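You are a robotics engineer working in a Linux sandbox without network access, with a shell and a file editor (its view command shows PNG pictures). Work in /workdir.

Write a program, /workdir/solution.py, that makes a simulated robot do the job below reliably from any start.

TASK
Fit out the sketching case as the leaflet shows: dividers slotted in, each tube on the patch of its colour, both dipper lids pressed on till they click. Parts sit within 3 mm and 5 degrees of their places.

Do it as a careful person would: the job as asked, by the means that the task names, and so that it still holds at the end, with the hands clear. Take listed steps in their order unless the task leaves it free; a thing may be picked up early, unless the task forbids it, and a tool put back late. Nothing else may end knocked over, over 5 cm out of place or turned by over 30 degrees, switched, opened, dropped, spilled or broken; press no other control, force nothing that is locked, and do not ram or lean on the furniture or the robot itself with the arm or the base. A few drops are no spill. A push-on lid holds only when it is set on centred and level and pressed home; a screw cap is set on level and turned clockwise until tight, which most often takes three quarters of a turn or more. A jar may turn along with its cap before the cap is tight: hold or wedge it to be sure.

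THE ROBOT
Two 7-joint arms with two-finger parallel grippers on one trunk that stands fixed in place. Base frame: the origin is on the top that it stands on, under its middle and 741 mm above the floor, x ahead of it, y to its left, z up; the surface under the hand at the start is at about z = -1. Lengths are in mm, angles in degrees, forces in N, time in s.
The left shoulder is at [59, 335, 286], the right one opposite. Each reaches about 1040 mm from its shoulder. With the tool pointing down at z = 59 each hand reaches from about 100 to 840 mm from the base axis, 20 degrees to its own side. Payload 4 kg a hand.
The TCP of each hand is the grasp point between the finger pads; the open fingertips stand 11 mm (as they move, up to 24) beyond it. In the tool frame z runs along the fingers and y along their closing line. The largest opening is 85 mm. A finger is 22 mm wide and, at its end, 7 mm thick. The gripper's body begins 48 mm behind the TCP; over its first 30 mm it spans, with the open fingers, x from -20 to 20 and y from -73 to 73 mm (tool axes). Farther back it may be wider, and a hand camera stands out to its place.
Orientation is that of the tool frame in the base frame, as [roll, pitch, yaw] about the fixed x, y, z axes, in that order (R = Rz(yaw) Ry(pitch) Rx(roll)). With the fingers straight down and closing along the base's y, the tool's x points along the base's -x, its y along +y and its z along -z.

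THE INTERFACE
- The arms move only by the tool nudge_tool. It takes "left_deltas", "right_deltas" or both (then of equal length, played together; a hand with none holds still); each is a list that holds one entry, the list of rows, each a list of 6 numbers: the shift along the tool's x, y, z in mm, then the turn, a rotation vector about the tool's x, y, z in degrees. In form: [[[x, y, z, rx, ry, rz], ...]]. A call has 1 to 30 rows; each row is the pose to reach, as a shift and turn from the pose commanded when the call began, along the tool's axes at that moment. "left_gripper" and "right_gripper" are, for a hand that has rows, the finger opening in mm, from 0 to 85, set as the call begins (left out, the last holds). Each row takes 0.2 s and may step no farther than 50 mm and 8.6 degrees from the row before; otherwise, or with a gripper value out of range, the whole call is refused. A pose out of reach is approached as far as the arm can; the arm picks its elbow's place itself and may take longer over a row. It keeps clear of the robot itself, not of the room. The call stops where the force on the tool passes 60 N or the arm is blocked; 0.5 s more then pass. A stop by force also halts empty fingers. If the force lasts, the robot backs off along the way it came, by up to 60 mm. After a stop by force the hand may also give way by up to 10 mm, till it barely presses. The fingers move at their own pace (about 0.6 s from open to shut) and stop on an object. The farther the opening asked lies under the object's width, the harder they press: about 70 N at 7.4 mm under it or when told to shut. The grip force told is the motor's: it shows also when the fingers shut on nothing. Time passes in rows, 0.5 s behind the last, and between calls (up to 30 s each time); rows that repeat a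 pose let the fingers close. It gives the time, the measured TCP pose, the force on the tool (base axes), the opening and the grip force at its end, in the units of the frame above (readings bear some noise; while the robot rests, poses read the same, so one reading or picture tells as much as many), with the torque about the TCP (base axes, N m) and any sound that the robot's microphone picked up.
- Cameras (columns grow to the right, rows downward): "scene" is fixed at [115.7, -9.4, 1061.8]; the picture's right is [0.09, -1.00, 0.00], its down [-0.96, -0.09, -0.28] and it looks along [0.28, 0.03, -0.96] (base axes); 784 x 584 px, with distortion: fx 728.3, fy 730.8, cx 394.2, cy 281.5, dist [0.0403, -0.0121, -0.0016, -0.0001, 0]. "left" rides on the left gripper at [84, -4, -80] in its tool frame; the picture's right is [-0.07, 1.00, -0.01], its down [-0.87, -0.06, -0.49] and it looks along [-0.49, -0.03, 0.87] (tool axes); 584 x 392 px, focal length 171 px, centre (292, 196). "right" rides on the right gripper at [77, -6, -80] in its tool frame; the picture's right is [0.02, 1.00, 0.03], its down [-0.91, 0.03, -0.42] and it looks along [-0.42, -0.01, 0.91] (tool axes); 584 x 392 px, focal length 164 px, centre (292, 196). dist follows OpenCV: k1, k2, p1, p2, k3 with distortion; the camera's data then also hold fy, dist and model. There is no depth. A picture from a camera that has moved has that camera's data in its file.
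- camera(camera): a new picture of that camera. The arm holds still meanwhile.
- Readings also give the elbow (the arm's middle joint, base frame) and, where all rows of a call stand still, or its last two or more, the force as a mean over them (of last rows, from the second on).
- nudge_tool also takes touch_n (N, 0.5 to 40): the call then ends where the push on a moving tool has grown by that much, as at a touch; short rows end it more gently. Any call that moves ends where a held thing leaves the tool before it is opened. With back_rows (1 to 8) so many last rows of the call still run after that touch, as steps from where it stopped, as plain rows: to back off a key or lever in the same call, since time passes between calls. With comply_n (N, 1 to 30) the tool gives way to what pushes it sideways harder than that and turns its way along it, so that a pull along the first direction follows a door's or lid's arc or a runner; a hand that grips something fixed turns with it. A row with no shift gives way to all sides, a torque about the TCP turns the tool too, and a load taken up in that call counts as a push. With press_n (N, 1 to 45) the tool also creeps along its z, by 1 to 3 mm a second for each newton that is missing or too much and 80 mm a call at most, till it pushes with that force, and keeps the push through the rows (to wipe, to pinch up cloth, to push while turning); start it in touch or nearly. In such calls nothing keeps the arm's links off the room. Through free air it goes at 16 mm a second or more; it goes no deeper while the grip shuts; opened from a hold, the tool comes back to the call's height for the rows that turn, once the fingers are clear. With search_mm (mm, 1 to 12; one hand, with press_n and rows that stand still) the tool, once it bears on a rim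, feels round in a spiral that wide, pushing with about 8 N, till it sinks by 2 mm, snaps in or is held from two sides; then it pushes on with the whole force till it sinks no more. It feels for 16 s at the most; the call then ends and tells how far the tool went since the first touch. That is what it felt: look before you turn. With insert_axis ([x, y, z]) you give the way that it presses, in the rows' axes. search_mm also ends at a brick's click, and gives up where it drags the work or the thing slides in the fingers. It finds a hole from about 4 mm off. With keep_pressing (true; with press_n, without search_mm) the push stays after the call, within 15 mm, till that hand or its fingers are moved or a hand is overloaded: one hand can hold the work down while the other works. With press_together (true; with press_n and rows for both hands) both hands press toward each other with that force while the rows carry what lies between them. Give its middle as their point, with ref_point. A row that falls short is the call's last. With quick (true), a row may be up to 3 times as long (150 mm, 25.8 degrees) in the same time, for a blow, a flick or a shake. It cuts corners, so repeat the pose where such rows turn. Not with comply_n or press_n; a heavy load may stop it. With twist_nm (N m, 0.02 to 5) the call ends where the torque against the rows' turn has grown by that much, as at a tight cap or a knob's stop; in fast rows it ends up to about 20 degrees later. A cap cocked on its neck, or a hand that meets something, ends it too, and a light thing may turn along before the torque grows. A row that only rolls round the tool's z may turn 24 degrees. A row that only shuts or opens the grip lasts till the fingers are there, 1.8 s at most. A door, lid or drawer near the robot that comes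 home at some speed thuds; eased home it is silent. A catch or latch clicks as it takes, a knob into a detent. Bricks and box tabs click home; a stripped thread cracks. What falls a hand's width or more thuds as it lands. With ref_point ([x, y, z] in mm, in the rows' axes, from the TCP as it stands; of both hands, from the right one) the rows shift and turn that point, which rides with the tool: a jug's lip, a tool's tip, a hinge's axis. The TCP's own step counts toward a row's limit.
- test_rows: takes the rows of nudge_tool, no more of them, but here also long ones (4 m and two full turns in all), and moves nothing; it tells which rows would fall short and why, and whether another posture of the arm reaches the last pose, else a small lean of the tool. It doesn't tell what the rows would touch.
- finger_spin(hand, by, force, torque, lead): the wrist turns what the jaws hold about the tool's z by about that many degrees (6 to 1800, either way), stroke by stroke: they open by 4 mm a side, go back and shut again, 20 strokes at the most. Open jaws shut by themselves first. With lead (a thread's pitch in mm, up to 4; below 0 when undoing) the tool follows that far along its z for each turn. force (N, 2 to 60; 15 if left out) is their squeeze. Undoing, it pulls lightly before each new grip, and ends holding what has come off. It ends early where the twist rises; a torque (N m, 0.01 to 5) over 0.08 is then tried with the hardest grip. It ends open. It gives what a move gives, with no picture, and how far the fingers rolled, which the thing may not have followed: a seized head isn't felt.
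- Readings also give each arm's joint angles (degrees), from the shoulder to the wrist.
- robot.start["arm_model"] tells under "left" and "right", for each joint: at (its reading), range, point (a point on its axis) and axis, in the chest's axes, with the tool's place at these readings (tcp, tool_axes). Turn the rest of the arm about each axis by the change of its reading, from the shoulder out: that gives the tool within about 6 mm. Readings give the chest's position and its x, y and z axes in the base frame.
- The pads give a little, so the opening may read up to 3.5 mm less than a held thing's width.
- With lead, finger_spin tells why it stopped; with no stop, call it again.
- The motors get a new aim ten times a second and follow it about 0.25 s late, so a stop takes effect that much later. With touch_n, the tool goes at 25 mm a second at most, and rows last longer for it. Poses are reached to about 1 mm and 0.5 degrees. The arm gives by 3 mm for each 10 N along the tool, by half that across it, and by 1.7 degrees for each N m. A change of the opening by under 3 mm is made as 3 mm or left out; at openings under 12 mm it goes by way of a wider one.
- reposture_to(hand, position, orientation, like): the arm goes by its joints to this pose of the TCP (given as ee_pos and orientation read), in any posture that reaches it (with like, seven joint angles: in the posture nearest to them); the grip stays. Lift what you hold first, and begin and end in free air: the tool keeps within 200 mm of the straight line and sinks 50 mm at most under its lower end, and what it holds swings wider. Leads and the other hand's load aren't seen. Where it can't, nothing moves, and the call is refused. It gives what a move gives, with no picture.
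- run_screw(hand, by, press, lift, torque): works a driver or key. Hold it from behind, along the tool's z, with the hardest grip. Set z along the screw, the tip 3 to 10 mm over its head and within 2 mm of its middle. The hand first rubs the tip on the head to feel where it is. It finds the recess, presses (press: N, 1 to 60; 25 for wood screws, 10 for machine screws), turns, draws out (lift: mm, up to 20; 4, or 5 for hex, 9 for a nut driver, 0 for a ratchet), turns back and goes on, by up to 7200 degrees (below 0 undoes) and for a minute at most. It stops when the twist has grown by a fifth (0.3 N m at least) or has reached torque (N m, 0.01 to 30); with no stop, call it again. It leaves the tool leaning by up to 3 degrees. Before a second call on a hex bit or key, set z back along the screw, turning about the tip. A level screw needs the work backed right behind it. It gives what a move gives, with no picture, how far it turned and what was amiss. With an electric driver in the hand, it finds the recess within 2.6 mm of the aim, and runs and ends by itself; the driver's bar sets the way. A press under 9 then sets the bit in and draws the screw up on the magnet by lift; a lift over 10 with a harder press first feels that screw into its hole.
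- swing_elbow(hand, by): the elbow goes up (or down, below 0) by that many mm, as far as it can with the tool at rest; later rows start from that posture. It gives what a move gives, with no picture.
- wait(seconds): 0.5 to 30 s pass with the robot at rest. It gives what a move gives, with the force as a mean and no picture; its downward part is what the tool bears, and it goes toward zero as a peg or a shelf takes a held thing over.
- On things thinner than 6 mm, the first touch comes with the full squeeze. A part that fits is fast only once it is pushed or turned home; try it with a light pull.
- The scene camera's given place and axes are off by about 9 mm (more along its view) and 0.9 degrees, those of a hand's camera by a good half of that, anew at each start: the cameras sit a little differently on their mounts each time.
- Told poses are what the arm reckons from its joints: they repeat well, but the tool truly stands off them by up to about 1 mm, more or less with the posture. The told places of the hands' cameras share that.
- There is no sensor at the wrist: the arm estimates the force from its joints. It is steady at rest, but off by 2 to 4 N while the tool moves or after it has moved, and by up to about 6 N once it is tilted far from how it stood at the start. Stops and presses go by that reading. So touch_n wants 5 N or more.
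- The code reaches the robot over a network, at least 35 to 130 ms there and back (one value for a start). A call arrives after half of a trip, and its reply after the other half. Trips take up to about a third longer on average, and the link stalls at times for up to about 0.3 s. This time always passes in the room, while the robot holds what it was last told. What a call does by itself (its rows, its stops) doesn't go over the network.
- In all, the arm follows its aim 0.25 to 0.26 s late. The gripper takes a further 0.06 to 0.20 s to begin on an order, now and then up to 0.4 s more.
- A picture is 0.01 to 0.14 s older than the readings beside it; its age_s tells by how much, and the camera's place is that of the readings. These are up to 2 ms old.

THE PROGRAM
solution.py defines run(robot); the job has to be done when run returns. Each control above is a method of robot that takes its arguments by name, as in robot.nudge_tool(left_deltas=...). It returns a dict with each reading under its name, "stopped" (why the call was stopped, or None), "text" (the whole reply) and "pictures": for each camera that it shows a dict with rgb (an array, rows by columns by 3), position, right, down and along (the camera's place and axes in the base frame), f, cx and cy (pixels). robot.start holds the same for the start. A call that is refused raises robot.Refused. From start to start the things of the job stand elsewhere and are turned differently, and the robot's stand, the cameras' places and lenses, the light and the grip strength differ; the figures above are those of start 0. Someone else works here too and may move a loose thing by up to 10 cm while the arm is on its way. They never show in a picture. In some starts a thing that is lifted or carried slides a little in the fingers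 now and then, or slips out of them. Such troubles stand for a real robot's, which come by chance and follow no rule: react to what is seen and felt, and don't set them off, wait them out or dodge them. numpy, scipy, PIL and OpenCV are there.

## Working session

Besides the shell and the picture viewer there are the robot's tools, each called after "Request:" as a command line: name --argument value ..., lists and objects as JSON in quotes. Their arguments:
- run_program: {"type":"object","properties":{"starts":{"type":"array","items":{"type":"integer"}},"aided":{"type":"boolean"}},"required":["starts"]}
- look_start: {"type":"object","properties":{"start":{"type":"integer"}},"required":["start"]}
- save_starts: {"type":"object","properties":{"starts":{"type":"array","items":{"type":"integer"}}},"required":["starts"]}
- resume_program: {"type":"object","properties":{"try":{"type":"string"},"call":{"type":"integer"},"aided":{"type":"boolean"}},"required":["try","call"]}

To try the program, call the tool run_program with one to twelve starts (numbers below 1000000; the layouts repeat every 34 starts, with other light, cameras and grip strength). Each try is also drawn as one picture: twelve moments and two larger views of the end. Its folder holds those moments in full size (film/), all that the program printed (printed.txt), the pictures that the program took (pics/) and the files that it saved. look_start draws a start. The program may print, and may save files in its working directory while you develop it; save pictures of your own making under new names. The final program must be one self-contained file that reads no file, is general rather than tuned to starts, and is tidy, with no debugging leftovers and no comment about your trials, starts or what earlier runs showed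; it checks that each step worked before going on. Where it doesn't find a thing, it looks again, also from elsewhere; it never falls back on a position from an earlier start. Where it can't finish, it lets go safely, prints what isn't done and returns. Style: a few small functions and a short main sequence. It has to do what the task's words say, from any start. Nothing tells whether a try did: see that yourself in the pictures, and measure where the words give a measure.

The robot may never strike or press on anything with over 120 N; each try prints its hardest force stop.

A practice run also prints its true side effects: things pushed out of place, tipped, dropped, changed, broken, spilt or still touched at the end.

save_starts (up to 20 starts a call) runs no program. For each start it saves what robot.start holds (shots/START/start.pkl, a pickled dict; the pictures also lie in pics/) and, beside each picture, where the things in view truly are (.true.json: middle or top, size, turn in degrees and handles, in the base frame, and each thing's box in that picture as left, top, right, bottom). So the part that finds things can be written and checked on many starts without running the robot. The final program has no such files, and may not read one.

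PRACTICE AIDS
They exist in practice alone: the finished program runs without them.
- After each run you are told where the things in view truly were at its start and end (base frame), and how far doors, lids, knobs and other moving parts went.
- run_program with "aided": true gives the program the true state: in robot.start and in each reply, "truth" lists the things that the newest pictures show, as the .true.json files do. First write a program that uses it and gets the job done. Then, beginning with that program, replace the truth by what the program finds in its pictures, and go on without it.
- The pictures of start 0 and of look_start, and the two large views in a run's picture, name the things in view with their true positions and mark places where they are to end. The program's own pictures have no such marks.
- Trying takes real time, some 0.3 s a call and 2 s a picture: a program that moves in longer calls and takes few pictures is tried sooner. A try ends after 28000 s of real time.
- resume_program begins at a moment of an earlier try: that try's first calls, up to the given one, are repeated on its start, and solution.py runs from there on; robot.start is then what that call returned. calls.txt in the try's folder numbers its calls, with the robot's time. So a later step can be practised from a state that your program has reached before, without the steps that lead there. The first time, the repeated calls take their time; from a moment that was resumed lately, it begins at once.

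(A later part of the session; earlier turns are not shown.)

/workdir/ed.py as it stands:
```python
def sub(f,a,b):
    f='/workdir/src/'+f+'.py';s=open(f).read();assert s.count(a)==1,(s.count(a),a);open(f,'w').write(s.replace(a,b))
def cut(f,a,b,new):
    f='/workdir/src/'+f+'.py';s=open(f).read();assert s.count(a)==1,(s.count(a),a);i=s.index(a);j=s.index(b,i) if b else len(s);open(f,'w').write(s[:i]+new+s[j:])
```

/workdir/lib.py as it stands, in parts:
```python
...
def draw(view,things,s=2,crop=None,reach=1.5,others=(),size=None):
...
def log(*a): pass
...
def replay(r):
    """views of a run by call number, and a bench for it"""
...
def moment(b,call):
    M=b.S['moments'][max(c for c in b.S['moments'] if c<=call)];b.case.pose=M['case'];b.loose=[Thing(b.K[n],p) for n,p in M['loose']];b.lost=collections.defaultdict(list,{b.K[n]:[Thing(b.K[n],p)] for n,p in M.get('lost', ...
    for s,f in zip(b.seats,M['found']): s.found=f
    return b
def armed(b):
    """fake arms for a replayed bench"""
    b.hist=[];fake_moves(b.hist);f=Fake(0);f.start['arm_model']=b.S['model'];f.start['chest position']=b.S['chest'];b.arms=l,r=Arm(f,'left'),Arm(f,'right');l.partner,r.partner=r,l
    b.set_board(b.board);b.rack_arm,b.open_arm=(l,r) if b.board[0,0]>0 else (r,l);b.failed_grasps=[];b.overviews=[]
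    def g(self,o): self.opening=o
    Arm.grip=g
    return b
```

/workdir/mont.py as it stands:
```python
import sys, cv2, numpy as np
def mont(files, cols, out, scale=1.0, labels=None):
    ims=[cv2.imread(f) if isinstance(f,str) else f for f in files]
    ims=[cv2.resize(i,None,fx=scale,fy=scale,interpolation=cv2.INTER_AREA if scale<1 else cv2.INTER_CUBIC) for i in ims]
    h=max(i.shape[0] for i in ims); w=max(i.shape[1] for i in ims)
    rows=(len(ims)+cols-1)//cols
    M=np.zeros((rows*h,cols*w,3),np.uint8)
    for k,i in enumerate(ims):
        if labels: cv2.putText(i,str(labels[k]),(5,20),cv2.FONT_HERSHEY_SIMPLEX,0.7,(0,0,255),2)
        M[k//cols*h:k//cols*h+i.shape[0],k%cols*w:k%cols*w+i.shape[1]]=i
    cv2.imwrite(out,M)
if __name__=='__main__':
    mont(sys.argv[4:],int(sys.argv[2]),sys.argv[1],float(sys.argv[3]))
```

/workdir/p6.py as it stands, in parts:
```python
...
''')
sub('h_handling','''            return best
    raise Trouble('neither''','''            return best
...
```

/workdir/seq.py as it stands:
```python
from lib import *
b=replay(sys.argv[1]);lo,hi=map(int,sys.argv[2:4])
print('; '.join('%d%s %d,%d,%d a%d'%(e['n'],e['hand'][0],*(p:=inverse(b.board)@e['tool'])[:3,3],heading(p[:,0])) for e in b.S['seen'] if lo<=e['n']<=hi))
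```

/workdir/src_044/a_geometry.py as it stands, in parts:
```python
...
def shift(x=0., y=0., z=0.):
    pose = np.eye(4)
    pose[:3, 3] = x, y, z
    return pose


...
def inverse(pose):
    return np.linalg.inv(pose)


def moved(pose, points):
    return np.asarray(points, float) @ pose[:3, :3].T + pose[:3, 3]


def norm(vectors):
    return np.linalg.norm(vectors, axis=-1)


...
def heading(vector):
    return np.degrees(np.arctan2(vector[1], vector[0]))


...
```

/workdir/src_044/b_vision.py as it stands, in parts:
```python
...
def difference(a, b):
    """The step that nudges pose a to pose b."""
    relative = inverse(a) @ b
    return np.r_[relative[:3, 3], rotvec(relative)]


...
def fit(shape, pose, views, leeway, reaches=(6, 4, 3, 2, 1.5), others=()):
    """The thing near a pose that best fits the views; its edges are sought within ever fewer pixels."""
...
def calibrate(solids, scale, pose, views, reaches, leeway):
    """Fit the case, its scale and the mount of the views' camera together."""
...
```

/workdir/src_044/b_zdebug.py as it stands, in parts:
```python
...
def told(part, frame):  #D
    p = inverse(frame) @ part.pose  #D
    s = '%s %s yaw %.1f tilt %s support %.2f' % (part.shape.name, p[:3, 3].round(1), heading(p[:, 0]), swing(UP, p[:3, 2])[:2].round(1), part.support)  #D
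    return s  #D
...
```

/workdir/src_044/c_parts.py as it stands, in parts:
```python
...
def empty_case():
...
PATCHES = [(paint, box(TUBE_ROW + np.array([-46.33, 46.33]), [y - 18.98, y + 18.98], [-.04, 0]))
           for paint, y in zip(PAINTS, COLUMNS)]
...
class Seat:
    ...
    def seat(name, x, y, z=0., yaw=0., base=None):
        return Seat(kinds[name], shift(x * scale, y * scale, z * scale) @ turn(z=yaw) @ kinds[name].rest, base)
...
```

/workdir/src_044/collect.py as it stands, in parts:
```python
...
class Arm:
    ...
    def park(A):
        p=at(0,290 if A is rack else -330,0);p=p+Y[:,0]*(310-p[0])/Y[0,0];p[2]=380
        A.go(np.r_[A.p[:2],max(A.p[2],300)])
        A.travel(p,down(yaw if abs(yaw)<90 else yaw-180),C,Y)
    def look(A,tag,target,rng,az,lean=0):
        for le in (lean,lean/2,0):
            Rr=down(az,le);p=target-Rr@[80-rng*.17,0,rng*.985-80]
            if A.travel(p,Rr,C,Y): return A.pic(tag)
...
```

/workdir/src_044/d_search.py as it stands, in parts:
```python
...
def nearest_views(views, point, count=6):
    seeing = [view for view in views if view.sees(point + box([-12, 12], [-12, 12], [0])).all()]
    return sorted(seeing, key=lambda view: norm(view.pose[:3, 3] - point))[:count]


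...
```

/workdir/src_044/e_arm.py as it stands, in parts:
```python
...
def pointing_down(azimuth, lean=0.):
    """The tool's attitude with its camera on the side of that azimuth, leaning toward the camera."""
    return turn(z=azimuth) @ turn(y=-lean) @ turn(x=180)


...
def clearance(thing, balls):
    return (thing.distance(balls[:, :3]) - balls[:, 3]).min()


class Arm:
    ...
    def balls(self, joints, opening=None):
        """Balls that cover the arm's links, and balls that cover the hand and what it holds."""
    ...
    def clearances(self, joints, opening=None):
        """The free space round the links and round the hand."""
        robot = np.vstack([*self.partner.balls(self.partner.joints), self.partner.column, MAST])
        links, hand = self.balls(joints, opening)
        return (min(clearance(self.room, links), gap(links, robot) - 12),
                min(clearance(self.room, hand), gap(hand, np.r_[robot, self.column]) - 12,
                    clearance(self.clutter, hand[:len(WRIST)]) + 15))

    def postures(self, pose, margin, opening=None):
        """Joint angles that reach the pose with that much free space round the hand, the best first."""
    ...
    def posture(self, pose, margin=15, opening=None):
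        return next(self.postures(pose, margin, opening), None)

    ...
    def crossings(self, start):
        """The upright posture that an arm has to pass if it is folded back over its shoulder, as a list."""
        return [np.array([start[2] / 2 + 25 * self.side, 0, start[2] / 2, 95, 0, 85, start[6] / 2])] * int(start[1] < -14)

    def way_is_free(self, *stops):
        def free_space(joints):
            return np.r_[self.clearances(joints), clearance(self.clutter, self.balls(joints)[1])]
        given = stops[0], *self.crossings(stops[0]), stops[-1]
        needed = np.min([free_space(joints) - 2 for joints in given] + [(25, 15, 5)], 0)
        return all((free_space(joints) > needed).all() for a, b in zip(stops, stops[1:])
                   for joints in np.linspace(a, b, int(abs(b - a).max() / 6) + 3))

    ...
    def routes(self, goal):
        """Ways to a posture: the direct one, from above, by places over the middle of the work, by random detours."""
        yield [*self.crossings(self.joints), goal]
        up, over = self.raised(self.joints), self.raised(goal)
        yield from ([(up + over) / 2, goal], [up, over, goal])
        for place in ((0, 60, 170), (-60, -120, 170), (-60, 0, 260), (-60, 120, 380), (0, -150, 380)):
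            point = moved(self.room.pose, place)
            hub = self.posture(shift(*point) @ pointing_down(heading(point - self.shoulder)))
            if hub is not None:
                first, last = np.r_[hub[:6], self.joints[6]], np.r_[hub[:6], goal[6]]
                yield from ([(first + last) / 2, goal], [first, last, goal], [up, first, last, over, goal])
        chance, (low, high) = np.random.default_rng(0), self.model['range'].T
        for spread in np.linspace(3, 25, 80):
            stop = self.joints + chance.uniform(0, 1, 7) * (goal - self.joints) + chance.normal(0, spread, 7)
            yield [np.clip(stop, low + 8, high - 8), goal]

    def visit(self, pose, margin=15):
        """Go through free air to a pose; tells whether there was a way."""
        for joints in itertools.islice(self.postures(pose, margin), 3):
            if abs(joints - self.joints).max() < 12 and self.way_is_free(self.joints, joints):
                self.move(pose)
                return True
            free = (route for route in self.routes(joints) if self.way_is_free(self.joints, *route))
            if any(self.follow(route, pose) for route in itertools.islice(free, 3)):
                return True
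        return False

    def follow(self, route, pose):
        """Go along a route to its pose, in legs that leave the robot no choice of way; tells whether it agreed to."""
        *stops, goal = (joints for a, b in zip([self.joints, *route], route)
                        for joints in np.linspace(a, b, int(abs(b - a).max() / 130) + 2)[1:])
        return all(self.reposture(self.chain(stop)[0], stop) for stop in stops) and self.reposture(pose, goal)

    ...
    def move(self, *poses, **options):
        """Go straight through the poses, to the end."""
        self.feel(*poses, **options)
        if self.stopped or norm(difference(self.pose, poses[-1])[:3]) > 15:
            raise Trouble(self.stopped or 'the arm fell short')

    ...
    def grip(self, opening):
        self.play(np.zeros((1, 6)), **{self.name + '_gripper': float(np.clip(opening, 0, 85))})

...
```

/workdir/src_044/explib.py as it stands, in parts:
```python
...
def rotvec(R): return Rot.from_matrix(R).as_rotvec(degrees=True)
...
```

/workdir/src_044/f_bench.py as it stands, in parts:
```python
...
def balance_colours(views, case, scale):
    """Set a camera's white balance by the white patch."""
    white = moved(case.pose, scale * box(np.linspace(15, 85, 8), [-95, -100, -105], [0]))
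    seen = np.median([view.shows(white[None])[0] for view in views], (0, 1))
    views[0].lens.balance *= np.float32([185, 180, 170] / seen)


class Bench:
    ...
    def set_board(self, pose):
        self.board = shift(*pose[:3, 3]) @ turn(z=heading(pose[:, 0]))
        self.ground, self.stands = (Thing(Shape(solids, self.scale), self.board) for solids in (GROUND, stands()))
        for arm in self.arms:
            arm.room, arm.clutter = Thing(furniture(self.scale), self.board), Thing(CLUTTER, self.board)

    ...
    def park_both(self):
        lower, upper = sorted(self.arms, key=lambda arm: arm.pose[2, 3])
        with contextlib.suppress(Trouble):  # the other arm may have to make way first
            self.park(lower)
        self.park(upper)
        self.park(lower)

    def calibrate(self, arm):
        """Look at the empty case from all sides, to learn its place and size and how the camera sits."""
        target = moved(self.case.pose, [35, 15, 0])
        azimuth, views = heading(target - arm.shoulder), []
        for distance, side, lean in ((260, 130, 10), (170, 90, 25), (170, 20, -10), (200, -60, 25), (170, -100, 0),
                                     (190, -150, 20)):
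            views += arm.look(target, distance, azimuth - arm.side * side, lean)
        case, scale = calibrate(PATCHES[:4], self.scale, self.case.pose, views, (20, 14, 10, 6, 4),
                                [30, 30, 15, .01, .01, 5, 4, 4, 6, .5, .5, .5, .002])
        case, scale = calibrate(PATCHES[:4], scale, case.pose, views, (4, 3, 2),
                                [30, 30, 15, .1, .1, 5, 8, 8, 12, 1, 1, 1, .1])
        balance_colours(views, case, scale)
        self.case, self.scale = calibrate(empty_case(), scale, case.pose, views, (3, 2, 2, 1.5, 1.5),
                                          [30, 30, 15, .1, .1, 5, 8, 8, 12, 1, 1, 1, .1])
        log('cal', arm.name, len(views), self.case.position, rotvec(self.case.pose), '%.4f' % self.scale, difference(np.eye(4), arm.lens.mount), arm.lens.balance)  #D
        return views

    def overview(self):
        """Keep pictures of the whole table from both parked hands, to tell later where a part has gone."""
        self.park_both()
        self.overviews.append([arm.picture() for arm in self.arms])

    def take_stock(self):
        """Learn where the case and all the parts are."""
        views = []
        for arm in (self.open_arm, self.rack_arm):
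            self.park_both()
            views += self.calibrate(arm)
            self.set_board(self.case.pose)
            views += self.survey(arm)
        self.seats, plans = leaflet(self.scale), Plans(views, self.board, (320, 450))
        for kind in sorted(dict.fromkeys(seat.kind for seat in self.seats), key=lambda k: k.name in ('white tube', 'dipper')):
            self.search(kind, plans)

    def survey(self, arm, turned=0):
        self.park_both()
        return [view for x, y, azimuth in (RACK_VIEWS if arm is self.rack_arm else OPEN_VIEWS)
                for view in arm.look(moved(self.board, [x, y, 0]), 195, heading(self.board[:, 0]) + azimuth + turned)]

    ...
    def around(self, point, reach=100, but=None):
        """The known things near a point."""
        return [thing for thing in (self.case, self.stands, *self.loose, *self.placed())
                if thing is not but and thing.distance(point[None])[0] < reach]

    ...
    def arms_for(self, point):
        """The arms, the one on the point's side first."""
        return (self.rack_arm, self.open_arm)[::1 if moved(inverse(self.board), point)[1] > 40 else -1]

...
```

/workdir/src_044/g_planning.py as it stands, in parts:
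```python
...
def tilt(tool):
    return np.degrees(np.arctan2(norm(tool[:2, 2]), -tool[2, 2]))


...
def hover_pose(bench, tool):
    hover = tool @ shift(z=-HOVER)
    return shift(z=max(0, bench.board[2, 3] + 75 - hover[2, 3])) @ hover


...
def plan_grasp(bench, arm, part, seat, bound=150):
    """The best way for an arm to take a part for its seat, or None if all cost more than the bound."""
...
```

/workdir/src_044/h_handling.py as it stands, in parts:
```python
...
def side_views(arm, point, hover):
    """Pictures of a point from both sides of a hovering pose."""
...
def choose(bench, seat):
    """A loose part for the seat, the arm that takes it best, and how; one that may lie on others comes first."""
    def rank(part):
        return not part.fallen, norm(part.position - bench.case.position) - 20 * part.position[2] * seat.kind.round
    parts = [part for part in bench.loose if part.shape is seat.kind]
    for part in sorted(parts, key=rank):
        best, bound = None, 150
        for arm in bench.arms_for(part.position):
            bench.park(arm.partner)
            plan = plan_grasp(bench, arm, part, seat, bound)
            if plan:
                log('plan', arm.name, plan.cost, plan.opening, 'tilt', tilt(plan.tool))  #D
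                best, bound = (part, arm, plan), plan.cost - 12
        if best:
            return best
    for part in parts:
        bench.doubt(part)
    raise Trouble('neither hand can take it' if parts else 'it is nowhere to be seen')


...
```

```bash
cd /workdir && cat src/b_vision.py
```

```text
# ---------------------------------------------------------------- pictures

HUES = {  # hue, its tolerance, least saturation, greatest saturation
    'yellow': (50, 12, .5, 1), 'red': (1, 15, .47, 1), 'blue': (232, 22, .35, 1), 'green': (120, 28, .3, 1),
    'pink': (338, 20, .15, .65), 'teal': (180, 22, .3, 1), 'orange': (34, 12, .5, 1), 'maroon': (348, 21, .35, .68),
    'birch': (40, 16, .12, .55), 'beech': (28, 12, .36, 1), 'walnut': (18, 20, .25, 1), 'brass': (37, 14, .42, 1)}


def fingertip(opening):
    """How far the fingertips stand beyond the TCP."""
    return 24.5 - 13 * ((opening - 12) / 73) ** 2


@functools.lru_cache
def gripper(opening):
    """The gripper's shape in the tool's frame."""
    inner, tip = opening / 2, fingertip(opening)
    pad = np.r_[box([-11.2, 11.2], [inner, inner + 7.5], [tip, tip - 38]), box([-7.5, 7.5], [inner + 14], [tip - 5, tip - 38])]
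    outer = np.r_[box([-14, 14], [inner + 7, inner + 15], [tip - 31]), box([-15, 15], [inner + 7, 63 + opening / 7], [-52, -72])]
    link = np.r_[box([-20, 20], [inner + 1, inner + 13], [tip - 40, tip - 48]), box([-20, 20], [7, 19], [-70])]
    body = np.r_[box([-20, 20], [-40, 40], [-50]), box([-38, 38], [-45, 45], [-85, -140])]
    return Shape([(None, body)] + [(None, solid * [1, side, 1]) for solid in (pad, outer, link) for side in (-1, 1)])


def likeness(rgb, colour):
    """How well pixels match a named colour, from 0 to 1."""
    hsv = cv2.cvtColor(np.float32(rgb).reshape(1, -1, 3), cv2.COLOR_RGB2HSV).reshape(rgb.shape)
    hue, saturation, value = np.moveaxis(hsv, -1, 0)
    if colour == 'black':
        return ramp(value, 105, 65) * ramp(saturation * value, 32, 16)
    if colour == 'white':
        return ramp(value, 50, 155) * ramp(saturation, .3, .15)
    if colour == 'steel':
        return ramp(saturation * value, 50, 25)
    middle, spread, least, most = HUES[colour]
    return (ramp(abs(wrap(hue - middle)), 1.5 * spread, .7 * spread) * ramp(value, 12, 30)
            * ramp(saturation, least - .08, least + .08) * ramp(saturation, most + .16, most))


class View:
    """A picture, with the place it was taken from and the things that block it."""

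    def __init__(self, picture, lens, *blockers):
        self.lens, self.blockers = lens, blockers
        self.focal, self.centre = picture['f'], np.array([picture['cx'], picture['cy']]) - .5
        self.rgb = cv2.GaussianBlur(np.float32(picture['rgb']), (0, 0), .7)
        self.told = shift(*picture['position'])
        self.told[:3, :3] = np.transpose([picture['right'], picture['down'], picture['along']])

    @property
    def pose(self):
        return self.told @ self.lens.mount

    def project(self, points):
        local = moved(inverse(self.pose), points)
        return local[..., :2] / np.maximum(local[..., 2:], 1e-3) * self.focal + self.centre

    def sees(self, points, others=()):
        pixels = self.project(points)
        seen = ((pixels > 3) & (pixels < np.array(self.rgb.shape[1::-1]) - 4)).all(1)
        for thing in (*self.blockers, *others):
            seen[seen] = ~thing.hides(self.pose[:3, 3], points[seen], .6)
        return seen

    def colours(self, pixels):
        pixels = np.float32(np.clip(pixels, -9, 9999))
        rgb = cv2.remap(self.rgb, pixels, None, cv2.INTER_CUBIC, borderMode=cv2.BORDER_REPLICATE)
        return rgb.clip(0, 255) * self.lens.balance

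    def shows(self, points):
        return self.colours(self.project(points))


class Lens:
    """What has been learnt about a camera: its offset from the told place, and its white balance."""

    def __init__(self):
        self.mount, self.balance = np.eye(4), np.ones(3, np.float32)


class Outline:
    """The edges of a thing that show in a view, each sample matched to the best edge near it in the picture."""

    def __init__(self, thing, view, reach, others=()):
        shape, eye = thing.shape, view.pose[:3, 3]
        facing = np.einsum('nkj,nj->nk', shape.sides, moved(inverse(thing.pose), eye) - shape.points) > 0
        rim = facing[:, 0] != facing[:, 1]
        index = np.flatnonzero(rim | facing.all(1) & shape.sharp & (reach < 2.5))
        points = moved(thing.pose, shape.points[index])
        seen = view.sees(points, others) & ~thing.hides(eye, points)
        index, self.points, self.view = index[seen], points[seen], view
        self.rim, self.pixels = rim[index], view.project(self.points)
        self.index = index  #D
        step = view.project(moved(thing.pose, shape.points[index] + .1 * shape.along[index])) - self.pixels
        out = view.project(moved(thing.pose, shape.points[index] + .1 * shape.sides[index].sum(1))) - self.pixels
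        self.across = unit(step)[:, ::-1] * [1, -1]
        self.across *= np.where((self.across * out).sum(1) < 0, -1, 1)[:, None]
        self.length = np.minimum(10 * norm(step) * shape.spacing[index], 2.) / 2
        self.offset = self.strength = self.match = np.zeros(len(index))
        self.colours = np.array(shape.colours)[shape.owner[index]]
        if len(index):
            self.search(unit(step), reach)

    def search(self, along, reach):
        offsets = np.arange(-reach - 2.5, reach + 2.6, .5)
        line = self.pixels[:, None] + offsets[:, None] * self.across[:, None]
        before, middle, after = (self.view.colours(line + k * along[:, None]) for k in (-1, 0, 1))
        rgb = (before + middle + after) / 3
        like = np.zeros(rgb.shape[:2])
        for colour in set(self.colours):
            like[self.colours == colour] = likeness(rgb[self.colours == colour], colour)
        slope = norm(rgb[:, 4:-2] - rgb[:, 2:-4])
        left, peak, right = slope[:, :-2], slope[:, 1:-1], slope[:, 2:]
        clear = np.maximum(peak - .7 * norm(after - before)[:, 4:-4], 0) * (peak >= left) * (peak > right)
        strength = clear ** 2 / (clear ** 2 + 50)
        inside, outside, offsets = like[:, :-8], like[:, 8:], offsets[4:-4]
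        fitting = np.where(self.rim[:, None], (.15 + inside) * (1.3 - outside), 1)
        merit = strength * clear ** .3 * fitting * np.exp(-.5 * (offsets / reach) ** 2)
        best = np.arange(len(merit)), merit.argmax(1)
        bend = np.minimum(left[best] - 2 * peak[best] + right[best], -1e-6)
        self.offset = offsets[best[1]] + np.clip(.25 * (left[best] - right[best]) / bend, -.25, .25)
        self.strength, self.match = strength[best], inside[best]

    def gradients(self):
        """Pixels across the edge for each mm that a sample point moves along the base's axes."""
        pose = self.view.pose
        local = moved(inverse(pose), self.points)
        inward = -(self.across * local[:, :2]).sum(1) / local[:, 2]
        return (np.c_[self.across, inward] * self.view.focal / local[:, 2:]) @ pose[:3, :3].T


def sensitivity(pose, points, gradients):
    """Pixels across each edge for a mm or degree that the points move along or about the pose's axes."""
    local = gradients @ pose[:3, :3]
    return np.c_[local, np.radians(np.cross(moved(inverse(pose), points), local))]


def nudged(pose, step):
    return pose @ shift(*step[:3]) @ turn(*step[3:6])


def difference(a, b):
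    """The step that nudges pose a to pose b."""
    relative = inverse(a) @ b
    return np.r_[relative[:3, 3], rotvec(relative)]


def robust_step(rows, outlines, reach, drift, leeway):
    """The step that best explains the outlines' offsets, the unknowns being expected within their leeway."""
    offsets = np.concatenate([o.offset for o in outlines])
    trust = np.concatenate([o.length * o.strength * (.3 + .7 * o.match) for o in outlines])
    stiffness, step = 1 / np.square(leeway), np.zeros(len(leeway))
    for tolerance in np.geomspace(reach / 1.5, max(reach / 6, .3), 5):
        weighted = rows.T * trust / (1 + ((offsets - rows @ step) / tolerance) ** 2) ** 2
        step = np.linalg.solve(weighted @ rows + np.diag(stiffness), weighted @ offsets - stiffness * drift)
    return step


def fit(shape, pose, views, leeway, reaches=(6, 4, 3, 2, 1.5), others=()):
    """The thing near a pose that best fits the views; its edges are sought within ever fewer pixels."""
    thing = Thing(shape, pose)
    for reach in reaches:
        outlines = [Outline(thing, view, reach, others) for view in views]
        rows = np.vstack([sensitivity(thing.pose, o.points, o.gradients()) for o in outlines])
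        step = robust_step(rows, outlines, reach, difference(pose, thing.pose), leeway)
        thing.pose = nudged(thing.pose, step)
    misfit = np.concatenate([o.offset for o in outlines]) - rows @ step
    length = np.concatenate([o.length * o.rim for o in outlines])
    borne = np.concatenate([o.strength * (.1 + .9 * o.match) for o in outlines]) * ramp(abs(misfit), 1.2, .5)
    main = length * np.concatenate([o.colours == shape.colours[0] for o in outlines])
    coloured = np.concatenate([o.match for o in outlines]) @ main / (main.sum() + .1)
    thing.outlined = borne @ length / (length.sum() + 5)
    thing.support = thing.outlined * ramp(coloured, 0, .4)
    return thing


def calibrate(solids, scale, pose, views, reaches, leeway):
    """Fit the case, its scale and the mount of the views' camera together."""
    lens, case = views[0].lens, Thing(Shape(solids, scale), pose)
    for reach in reaches:
        outlines = [Outline(case, view, reach) for view in views]
        rows = np.vstack([np.c_[sensitivity(case.pose, o.points, o.gradients()),
                                -sensitivity(o.view.pose, o.points, o.gradients()),
                                (o.gradients() * (o.points - case.position)).sum(1)] for o in outlines])
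        drift = np.r_[difference(pose, case.pose), difference(np.eye(4), lens.mount), 0]
        step = robust_step(rows, outlines, reach, drift, leeway)
        lens.mount, scale = nudged(lens.mount, step[6:]), scale * (1 + step[12])
        case = Thing(Shape(solids, scale), nudged(case.pose, step))
    return case, scale
```

```bash
cd /workdir && cat > t95.py <<'EOF'
from lib import *
b=moment(replay('044_start421'),0)
for h,(m,w) in b.S['lens'].items(): print(h,difference(np.eye(4),m),w)
N=b.N
ims=[draw(b.V[n],[b.case],1.2) for n in N[:6]]+[draw(b.V[n],b.loose,1.2) for n in (N[9],N[11])]
for n in N[:6]+N[16:22]:
    c=fit(b.case.shape,b.case.pose,[b.V[n]],[5,5,5,1,1,1],(4,3,2,1.5));print(n,b.V[n].hand,difference(b.case.pose,c.pose),round(c.support,2))
mont(ims,2,'v/a.png',1)
EOF
python3 t95.py
```

```text
left [ 4.66  0.78  5.58  0.17 -0.07  0.97] [0.98 1.01 0.93]
right [ 7.46  5.48  9.48 -0.17  0.02 -0.69] [0.91 0.97 0.93]
8 right [ 0.7  -0.91  1.24 -0.36  0.06  1.38] 0.69
10 right [ 0.13 -1.37  0.31 -0.17  0.11  1.6 ] 0.72
14 right [ 1.52 -0.86  0.87  0.07  0.25  1.4 ] 0.73
17 right [-0.2  -0.44  1.6  -0.14 -0.07  1.51] 0.73
19 right [-0.6  -1.42  0.7  -0.04 -0.28  1.49] 0.77
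21 right [-0.26 -0.67  1.82 -0.16 -0.19  1.47] 0.73
55 left [-0.04 -0.33 -0.05  0.19 -0.07  0.07] 0.78
57 left [ 0.02  0.13  0.12  0.1  -0.1  -0.01] 0.84
61 left [-0.05  0.19 -0.55  0.03  0.33 -0.03] 0.82
65 left [ 0.11 -0.09  0.05  0.07  0.09 -0.  ] 0.8
68 left [-0.12  0.07  0.05 -0.11 -0.15  0.04] 0.79
70 left [-0.02  0.01 -0.05  0.01  0.02  0.  ] 0.76
```

View /workdir/v/a.png

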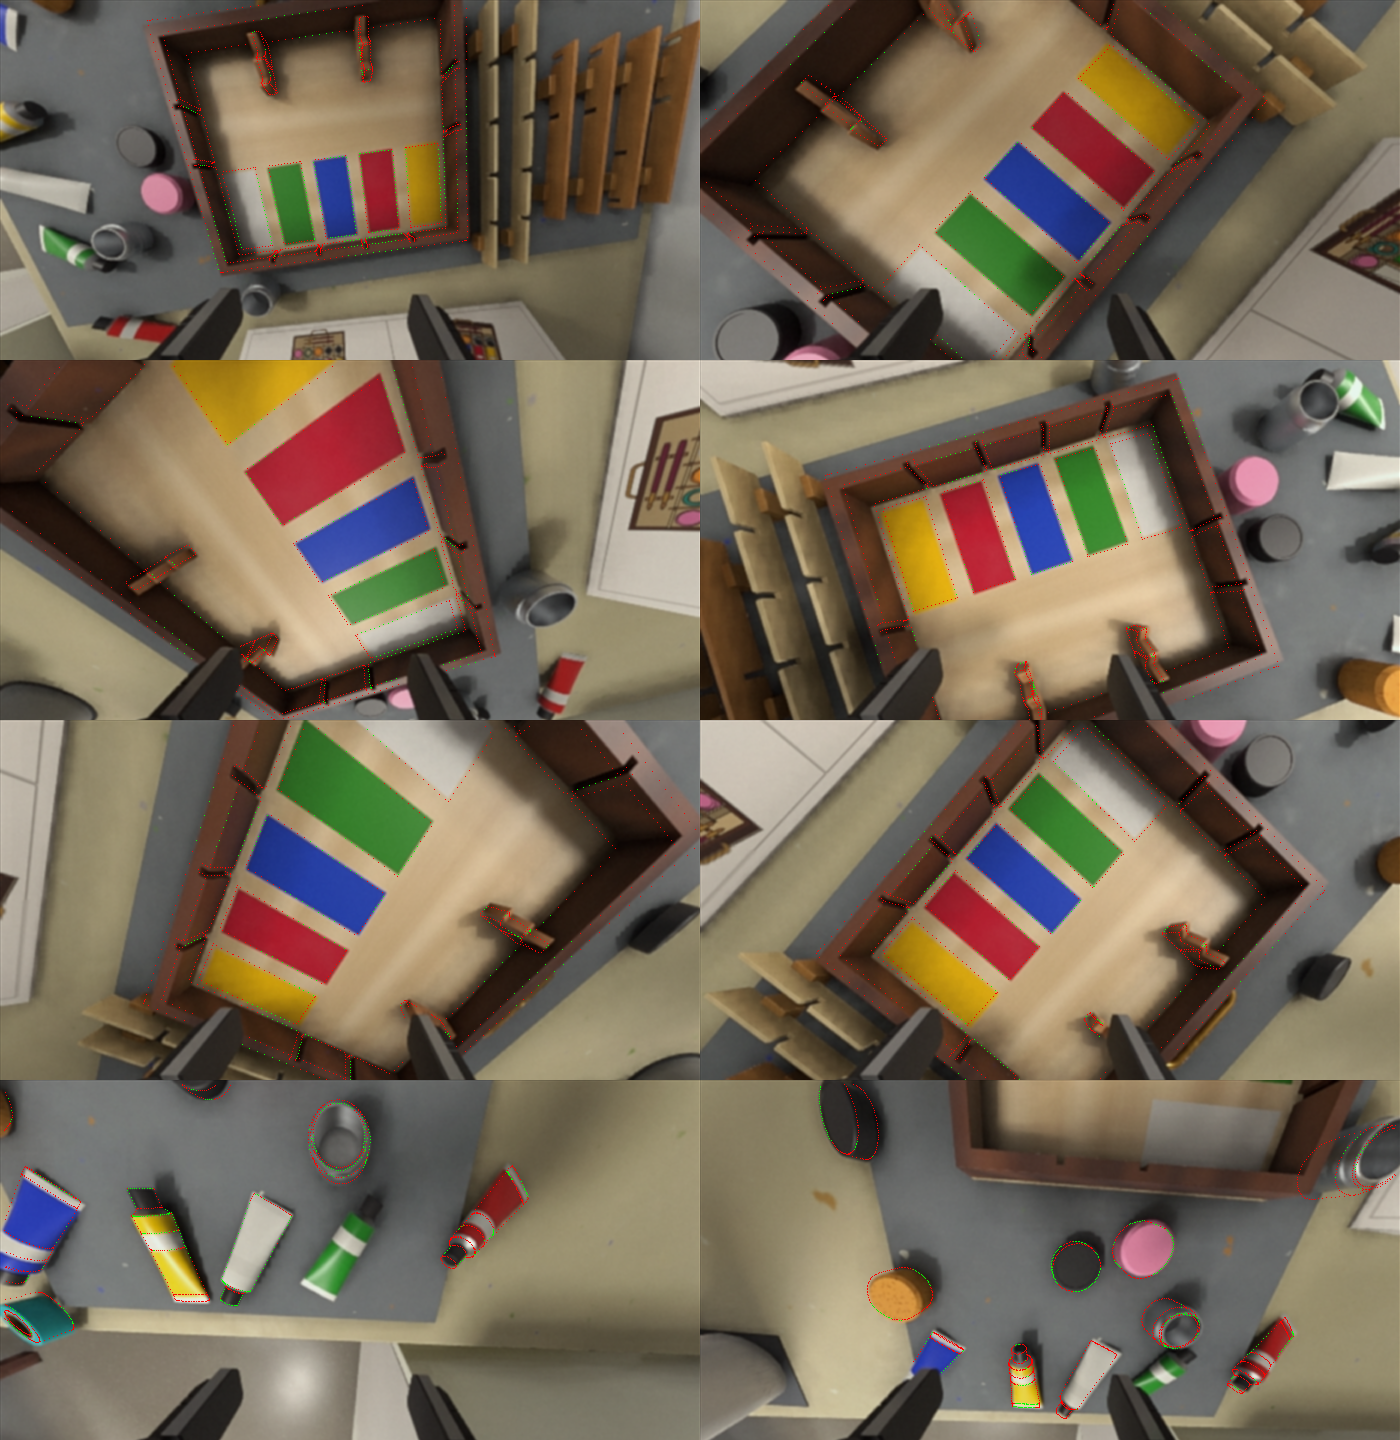

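```bash
cd /workdir && cat > t96.py <<'EOF'
from lib import *
b=moment(replay(sys.argv[1]),0);N=b.N
V=[b.V[n] for n in N[:6]];S=[b.V[n] for n in N[6:16]];L=V[0].lens
def show(tag,c,s): print(tag,difference(b.case.pose,c.pose),'%.4f'%s,difference(np.eye(4),L.mount),round(fit(c.shape,c.pose,V,[1e-3]*6,(1.5,)).support,3),round(fit(c.shape,c.pose,S,[1e-3]*6,(1.5,)).support,3))
print(np.array([(inverse(b.board)@e['tool'])[:3,3] for e in b.S['seen'][:6]]).round())
c=fit(b.case.shape,b.case.pose,V,[5,5,5,.1,.1,3],(4,3,2,1.5));s=b.scale;show('as run',c,s)
lee=[30, 30, 15, .1, .1, 5, 8, 8, 12, 1, 1, 1, .1];m0=L.mount;c0=c
for i in range(3): c,s=calibrate(empty_case(),s,c.pose,V,(3,2,2,1.5,1.5),lee);show('more',c,s)
L.mount=m0;c=c0
for i in range(3): c,s=calibrate(empty_case(),s,c.pose,V+S,(4,3,2,1.5,1.5),lee);show('survey',c,s)
for i in range(2): c,s=calibrate(empty_case(),s,c.pose,V,(3,2,2,1.5,1.5),lee);show('more',c,s)
EOF
python3 t96.py 044_start421
```

```text
[[103.  -6. 167.]
 [ 91. -59.  56.]
 [ 20. -24.  93.]
 [-49.  38.  85.]
 [ 14.  50.  85.]
 [-14.  70.  83.]]
as run [ 0.07 -1.07  1.01 -0.11 -0.17  1.53] 1.0081 [ 7.46  5.48  9.48 -0.17  0.02 -0.69] 0.584 0.153
more [-0.09 -1.09 -0.28 -0.07 -0.18  1.5 ] 1.0167 [ 7.48  5.53  9.52 -0.16  0.02 -0.68] 0.612 0.119
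more [-0.09 -1.09 -0.29 -0.06 -0.18  1.51] 1.0167 [ 7.48  5.53  9.53 -0.16  0.02 -0.69] 0.611 0.116
more [-0.09 -1.09 -0.29 -0.06 -0.18  1.51] 1.0168 [ 7.48  5.53  9.52 -0.16  0.02 -0.69] 0.612 0.116
survey [ 0.37 -0.38 -0.85  0.03 -0.03  0.6 ] 1.0121 [ 6.72  4.94 10.99 -0.27 -0.1   0.21] 0.582 0.542
survey [ 0.39 -0.37 -0.75  0.08  0.04  0.59] 1.0118 [ 6.74  4.78 10.97 -0.32 -0.1   0.21] 0.581 0.55
survey [ 0.4  -0.37 -0.7   0.1   0.07  0.58] 1.0118 [ 6.71  4.72 10.94 -0.33 -0.1   0.22] 0.58 0.548
more [-0.13 -1.15 -0.26 -0.01 -0.09  1.54] 1.0188 [ 7.61  5.57  9.13 -0.17 -0.   -0.73] 0.609 0.111
more [-0.11 -1.11 -0.27 -0.04 -0.14  1.52] 1.0176 [ 7.53  5.55  9.36 -0.16  0.01 -0.71] 0.611 0.108
```

```bash
cd /workdir && cat > t97.py <<'EOF'
from lib import *
lee=[30, 30, 15, .1, .1, 5, 8, 8, 12, 1, 1, 1, .1]
for r in sys.argv[1:]:
    b=replay(r);b=moment(b,min(b.S['moments']));N=b.N;hands=[e['hand'] for e in b.S['seen']];k=hands.index('left' if hands[0]=='right' else 'right')
    R=[];sup=[]
    for ns in (N[:k],N[k:k+13]):
        A=[b.V[n] for n in ns];V=A[:6];L=V[0].lens
        def parts():
            out=[]
            for p in b.loose:
                if (moved(inverse(b.board),p.position)[1]>100)==(ns[0]==N[0]): continue
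                vs=nearest_views(A,p.position)
                if len(vs)>2: out.append(fit(p.shape,p.pose,vs,p.shape.fixable*[5,5,5,3,3,3],(4,3,2,1.5),b.around(p.position,60,p)).support)
            return np.mean(out)
        c=fit(b.case.shape,b.case.pose,V,[5,5,5,.1,.1,3],(4,3,2));c,s=calibrate(empty_case(),b.scale,c.pose,V,(2,1.5,1.5),lee);m=L.mount;p0=parts()
        c2,s2=calibrate(empty_case(),s,c.pose,A,(4,3,2,1.5,1.5),lee);R.append((c,s,c2,s2,difference(m,L.mount)));sup+=[p0,parts()]
    a,d=R
    print(r[-3:],'yaw %.2f>%.2f pos %.1f>%.1f sc %.1f>%.1f'%(difference(a[0].pose,d[0].pose)[5],difference(a[2].pose,d[2].pose)[5],norm(a[0].position-d[0].position),norm(a[2].position-d[2].position),1000*(a[1]-d[1]),1000*(a[3]-d[3])),np.array(sup),a[4].round(1),d[4].round(1),flush=True)
EOF
(python3 t97.py 044_start421 038_start410 038_start413 038_start416 038_start419 036_start307 036_start308 036_start314 > o1.txt 2>&1 & python3 t97.py 044_start423 036_start315 036_start317 036_start318 036_start319 036_start321 036_start326 036_start329 > o2.txt 2>&1; wait); cat o1.txt o2.txt
```

```text
421 yaw -1.51>0.03 pos 1.1>0.5 sc 8.9>1.6 [0.35 0.67 0.56 0.75] [-0.8 -0.6  1.6 -0.1 -0.1  0.9] [ 0.4  0.2  0.2  0.1  0.1 -0.6]
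410 yaw 0.05>0.10 pos 0.2>0.3 sc -2.1>-1.0 [0.59 0.71 0.61 0.68] [ 0.2 -0.2  0.6 -0.  -0.2  0.3] [-0.  -0.3  0.7 -0.  -0.1  0.3]
numpy/_core/fromnumeric.py:3860: RuntimeWarning: Mean of empty slice.
  return _methods._mean(a, axis=axis, dtype=dtype,
numpy/_core/_methods.py:144: RuntimeWarning: invalid value encountered in scalar divide
  ret = ret.dtype.type(ret / rcount)
413 yaw 0.03>-0.01 pos 0.8>0.7 sc 1.8>-0.4 [ nan  nan 0.61 0.6 ] [ 0.1 -0.1  0.5 -0.  -0.1  0.1] [-0.   0.   0.2  0.  -0.1  0.2]
416 yaw 0.11>-0.00 pos 0.7>0.5 sc 12.3>1.1 [0.66 0.69 0.69 0.7 ] [ 0.1 -0.1  0.3 -0.   0.  -0.2] [ 0.3  0.2 -1.6 -0.  -0.1 -0.1]
419 yaw -0.27>-0.00 pos 1.4>1.6 sc -1.1>-2.1 [0.68 0.68 0.55 0.58] [-0.2 -0.1  0.2 -0.   0.1 -0. ] [-0.1  0.2 -0.2  0.   0.1 -0.3]
307 yaw -0.13>0.04 pos 0.8>0.6 sc 0.0>-2.4 [0.74 0.75 0.71 0.7 ] [-0.3 -0.1  0.  -0.   0.1  0.1] [-0.1 -0.2 -0.4 -0.1  0.1 -0.1]
308 yaw 0.22>0.00 pos 0.5>0.5 sc -1.3>-0.3 [0.73 0.73 0.73 0.75] [-0.2  0.2 -0.4  0.   0.1 -0.1] [-0.2  0.  -0.3 -0.   0.   0.2]
314 yaw 0.11>-0.04 pos 1.0>1.0 sc 2.5>1.3 [0.71 0.72 0.7  0.72] [ 0.  -0.1  0.1 -0.   0.  -0.1] [ 0.2  0.2 -0.   0.1 -0.1  0.1]
423 yaw 0.81>0.08 pos 0.8>1.2 sc 1.0>2.6 [0.65 0.73 0.43 0.47] [-0.1  0.  -0.1  0.   0.1 -0.3] [-0.3  0.2  0.2  0.  -0.1  0.5]
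315 yaw 0.17>0.03 pos 0.4>0.6 sc -1.0>-0.4 [0.71 0.71 0.72 0.72] [ 0.2  0.   0.   0.  -0.  -0.1] [-0.  -0.1  0.  -0.  -0.   0. ]
317 yaw 0.28>0.03 pos 1.0>0.8 sc 2.2>0.0 [0.72 0.73 0.59 0.65] [-0.  -0.2  0.4  0.  -0.   0.1] [-0.2 -0.   0.2 -0.  -0.   0.4]
318 yaw 0.44>-0.09 pos 0.3>0.6 sc -1.8>-1.6 [0.71 0.72 0.62 0.71] [-0.1 -0.1  0.5 -0.   0.   0.1] [ 0.5 -0.4  0.5 -0.  -0.3  0.6]
319 yaw 0.08>-0.01 pos 0.8>0.8 sc 0.1>-0.5 [0.57 0.68 0.64 0.69] [-0.1  0.1 -0.4 -0.   0.1 -0.3] [-0.2  0.1 -0.5  0.   0.1 -0.2]
321 yaw 0.07>-0.04 pos 0.5>0.4 sc -2.0>0.6 [0.75 0.75 0.75 0.76] [-0.1  0.3 -0.6  0.1  0.   0. ] [-0.1 -0.  -0.1  0.  -0.   0.2]
326 yaw 0.12>-0.03 pos 0.9>0.9 sc -2.4>-0.1 [0.67 0.67 0.65 0.66] [ 0.1 -0.1 -0.1 -0.  -0.  -0. ] [ 0.1 -0.1  0.4 -0.  -0.1  0.1]
329 yaw -0.87>0.03 pos 0.6>1.1 sc 0.4>-2.9 [0.68 0.71 0.51 0.72] [ 0.1 -0.2  0.4 -0.  -0.1  0.2] [ 0.1 -0.3 -0.4 -0.1  0.2 -0.7]
```

```bash
cd /workdir && python3 - <<'EOF'
from ed import *
cut('f_bench', "    def calibrate(self, arm):", "    def overview(self):", '''    def calibrate(self, arm):
        """Look at the empty case from all sides and from afar, to learn its place and size and how the camera sits."""
        target, leeway = moved(self.case.pose, [35, 15, 0]), [30, 30, 15, .1, .1, 5, 8, 8, 12, 1, 1, 1, .1]
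        azimuth, views = heading(target - arm.shoulder), []
        for distance, side, lean in ((260, 130, 10), (170, 90, 25), (170, 20, -10), (200, -60, 25), (170, -100, 0),
                                     (190, -150, 20)):
            views += arm.look(target, distance, azimuth - arm.side * side, lean)
        case, scale = calibrate(PATCHES[:4], self.scale, self.case.pose, views, (20, 14, 10, 6, 4),
                                [30, 30, 15, .01, .01, 5, 4, 4, 6, .5, .5, .5, .002])
        case, scale = calibrate(PATCHES[:4], scale, case.pose, views, (4, 3, 2), leeway)
        balance_colours(views, case, scale)
        case, self.scale = calibrate(empty_case(), scale, case.pose, views, (3, 2, 2, 1.5), leeway)
        self.set_board(case.pose)
        views += self.survey(arm)
        self.case, self.scale = calibrate(empty_case(), self.scale, case.pose, views, (4, 3, 2, 1.5, 1.5), leeway)
        self.set_board(self.case.pose)
        log('cal', arm.name, len(views), self.case.position, rotvec(self.case.pose), '%.4f' % self.scale, difference(np.eye(4), arm.lens.mount), arm.lens.balance)  #D
        return views

''')
sub('f_bench', """            views += self.calibrate(arm)
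            self.set_board(self.case.pose)
            views += self.survey(arm)
""", """            views += self.calibrate(arm)
""")
EOF
cat > t98.py <<'EOF'
from lib import *
b=armed(moment(replay('044_start423'),0));b.park_both();seat=b.seats[11]
part,arm,plan=choose(b,seat);print(told(part,b.board),arm.name,plan.cost,tilt(plan.tool),heading(plan.tool[:,0]),plan.opening)
arm.grip(plan.opening);h=hover_pose(b,plan.tool)
print(len(side_views(arm,part.position,h)),arm.joints,(inverse(b.board)@arm.pose)[:3,3],arm.clearances(arm.joints))
for j in arm.postures(h,2): print(j,np.round(arm.clearances(j)),sum(arm.way_is_free(arm.joints,*r) for r in arm.routes(j)))
print(arm.visit(h,2))
for a in b.arms:
    b.park(a.partner);p=plan_grasp(b,a,part,seat);print(a.name,p and (p.cost,tilt(p.tool),heading(p.tool[:,0])))
EOF
python3 t98.py; head -c 600 runs/044_start423/calls.txt; grep -c . runs/044_start423/calls.txt; python3 seq.py 044_start423 500 560
```

```text
dipper [-179.8 -123.2   10.8] yaw -0.0 tilt [ 0.1 -0.1] support 0.00 left 3.8414216567248194 0.08898716893395833 -74.24068032642309 57.784688008190415
0 [-40.39  -0.99 -39.95  99.64  -0.65  81.13  -0.23] [  0. 315. 340.] (np.float64(27.993907949927234), np.float64(42.240605149985015))
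[74.42 34.86  0.01 99.94  0.09 45.27 -0.24] [105.  86.] 0
[ 83.78  35.1   14.03 100.34 -11.08  45.98   9.78] [107.  86.] 0
[ 62.17  36.58 -18.61  99.41  15.28  46.57 -13.71] [101.  86.] 0
[ 95.71  37.59  32.6  100.83 -25.62  49.22  22.81] [51. 86.] 0
[ 51.06  40.84 -36.87  98.96  30.55  50.7  -26.92] [98. 86.] 0
False
left (np.float64(3.8414216567248194), np.float64(0.08898716893395833), np.float64(-74.24068032642309))
right (np.float64(18.610896882378754), np.float64(14.946366340429627), np.float64(0.7782413981069565))
1 8.4 s reposture_to
2 13.1 s reposture_to
3 19.6 s reposture_to
4 26.1 s reposture_to
5 26.1 s camera
6 27.9 s reposture_to
7 27.9 s camera
8 31.7 s reposture_to
9 35.1 s reposture_to
10 35.2 s camera
11 39.3 s reposture_to
12 43.4 s reposture_to
13 43.5 s camera
14 46.1 s reposture_to
15 46.3 s camera
16 50.2 s reposture_to
17 50.3 s camera
18 57.0 s reposture_to
19 62.7 s reposture_to
20 65.9 s reposture_to
21 66.0 s camera
22 67.6 s reposture_to
23 67.7 s camera
24 70.7 s reposture_to
25 70.8 s camera
26 72.7 s reposture_to
27 72.8 s camera
28 74.6 s reposture_to
29 74.7 s camera
30 76.4 s831
501l 95,-58,118 a179; 503l 93,-55,86 a179; 507l 94,-55,86 a-179; 509l 96,-120,95 a-179; 511l 95,9,96 a-179; 521l 70,-54,82 a179; 523l 95,-119,92 a179; 525l 96,10,93 a-179; 536l 70,-54,83 a179; 538l 96,-119,93 a-179; 540l 95,10,93 a-179; 550l 70,-54,83 a-179; 552l 96,-119,94 a-179; 554l 95,10,94 a-179; 557l 0,314,340 a0; 558r 0,-499,340 a0
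```

```bash
cd /workdir && cat >> t98.py <<'EOF'
b.park_both();j=arm.posture(h,2)
fs=lambda q: np.r_[arm.clearances(q), clearance(arm.clutter, arm.balls(q)[1])]
print(fs(arm.joints),fs(j))
for r in itertools.islice(arm.routes(j),12):
    st=[arm.joints,*r];print([np.min([fs(q) for q in np.linspace(a,c,int(abs(c-a).max()/6)+3)],0).round().astype(int).tolist() for a,c in zip(st,st[1:])],r[0].round())
print(b.board[:3,3],arm.shoulder,moved(inverse(b.board),arm.shoulder))
EOF
python3 t98.py | tail -14
```

```text
[ 27.99  42.24 278.49] [105.04  86.17  30.2 ]
[[8, 42, 30]] [ 74.  35.   0. 100.   0.  45.  -0.]
[[11, 42, 258], [43, 86, 30]] [ 17.  13. -20.  88.  -0.  79.  -0.]
[[28, 42, 278], [11, 42, 120], [92, 86, 30]] [-41.  -1. -40.  83.  -1.  98.  -0.]
[[10, 42, 109], [64, 86, 30]] [ 41.  21.  -0. 107.   0.  53.  -0.]
[[10, 42, 109], [64, 206, 109], [64, 86, 30]] [ 41.  21.  -0. 107.   0.  53.  -0.]
[[28, 42, 278], [10, 42, 109], [64, 206, 109], [64, 104, 109], [92, 86, 30]] [-41.  -1. -40.  83.  -1.  98.  -0.]
[[7, 42, 108], [95, 86, 30]] [61. 33.  0. 86. -0. 61. -0.]
[[7, 42, 108], [95, 194, 108], [95, 86, 30]] [61. 33.  0. 86. -0. 61. -0.]
[[28, 42, 278], [7, 42, 108], [95, 194, 108], [92, 104, 108], [92, 86, 30]] [-41.  -1. -40.  83.  -1.  98.  -0.]
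[[15, 42, 199], [62, 86, 30]] [53. 15. -0. 96.  0. 69. -0.]
[[15, 42, 199], [62, 225, 199], [62, 86, 30]] [53. 15. -0. 96.  0. 69. -0.]
[[28, 42, 278], [15, 42, 199], [62, 225, 199], [62, 104, 120], [92, 86, 30]] [-41.  -1. -40.  83.  -1.  98.  -0.]
[361.85   9.16   8.59] [ 60.  330.1 157.6] [-297.57  324.91  149.01]
```

```bash
cd /workdir && grep -n "class Seat" -A14 src/c_parts.py && python3 - <<'EOF'
from ed import *
sub('e_arm', """    def way_is_free(self, *stops):
        def free_space(joints):
            return np.r_[self.clearances(joints), clearance(self.clutter, self.balls(joints)[1])]
        given = stops[0], *self.crossings(stops[0]), stops[-1]
        needed = np.min([free_space(joints) - 2 for joints in given] + [(25, 15, 5)], 0)
        return all((free_space(joints) > needed).all() for a, b in zip(stops, stops[1:])
""", """    def way_is_free(self, route, elbow_room):
        def free_space(joints):
            return np.r_[self.clearances(joints), clearance(self.clutter, self.balls(joints)[1])]
        given = self.joints, *self.crossings(self.joints), route[-1]
        needed = np.min([free_space(joints) - 2 for joints in given] + [(elbow_room, 15, 5)], 0)
        return all((free_space(joints) > needed).all() for a, b in zip([self.joints, *route], route)
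""")
sub('e_arm', """        for joints in itertools.islice(self.postures(pose, margin), 3):
            if abs(joints - self.joints).max() < 12 and self.way_is_free(self.joints, joints):
                self.move(pose)
                return True
            free = (route for route in self.routes(joints) if self.way_is_free(self.joints, *route))
            if any(self.follow(route, pose) for route in itertools.islice(free, 3)):
                return True
""", """        for elbow_room in (25, 8):
            for joints in itertools.islice(self.postures(pose, margin), 3):
                if abs(joints - self.joints).max() < 12 and self.way_is_free([joints], elbow_room):
                    self.move(pose)
                    return True
                free = (route for route in self.routes(joints) if self.way_is_free(route, elbow_room))
                if any(self.follow(route, pose) for route in itertools.islice(free, 3)):
                    return True
""")
sub('e_arm', """            hub = self.posture(shift(*point) @ pointing_down(heading(point - self.shoulder)))
            if hub is not None:
                first, last""", """            hubs = list(self.postures(shift(*point) @ pointing_down(heading(point - self.shoulder)), 15))
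            for hub in hubs[:1] + sorted(hubs[1:], key=lambda hub: abs(hub - self.joints)[2])[:1]:
                first, last""")
sub('h_handling', """        best, bound = None, 150
        for arm in bench.arms_for(part.position):
            bench.park(arm.partner)
            plan = plan_grasp(bench, arm, part, seat, bound)
""", """        best, bound = None, np.inf
        for arm in bench.arms_for(part.position):
            bench.park(arm.partner)
            setbacks = 15 * max(0, seat.tried_by.count(arm) - 1)
            plan = plan_grasp(bench, arm, part, seat, min(150, bound - setbacks))
""")
sub('h_handling', """plan.cost - 12
        if best:
""", """plan.cost + setbacks - 12
        if best:
            seat.tried_by.append(best[1])
""")
EOF
grep -n "way_is_free" src/*.py
```

```text
175:class Seat:
176-    """Where a part belongs in the case's frame, and where it was found once it had been put there."""
177-
178-    def __init__(self, kind, pose, base=None):
179-        self.kind, self.pose, self.base = kind, pose, base
180-        self.found, self.needs_click, self.attempts = None, base is not None, 0
181-
182-    def on_base(self):
183-        """The seat, centred on the part that it lies on, if there is one."""
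184-        return Seat(self.kind, shift(*(self.base.found - self.pose)[:2, 3]) @ self.pose) if self.base else self
185-
186-
187-def leaflet(scale):
188-    """The seats in the order of the leaflet's steps."""
189-    kinds = {name: Kind(name, scale) for name in SOLIDS}
src/e_arm.py:144:    def way_is_free(self, route, elbow_room):
src/e_arm.py:176:                if abs(joints - self.joints).max() < 12 and self.way_is_free([joints], elbow_room):
src/e_arm.py:179:                free = (route for route in self.routes(joints) if self.way_is_free(route, elbow_room))
```

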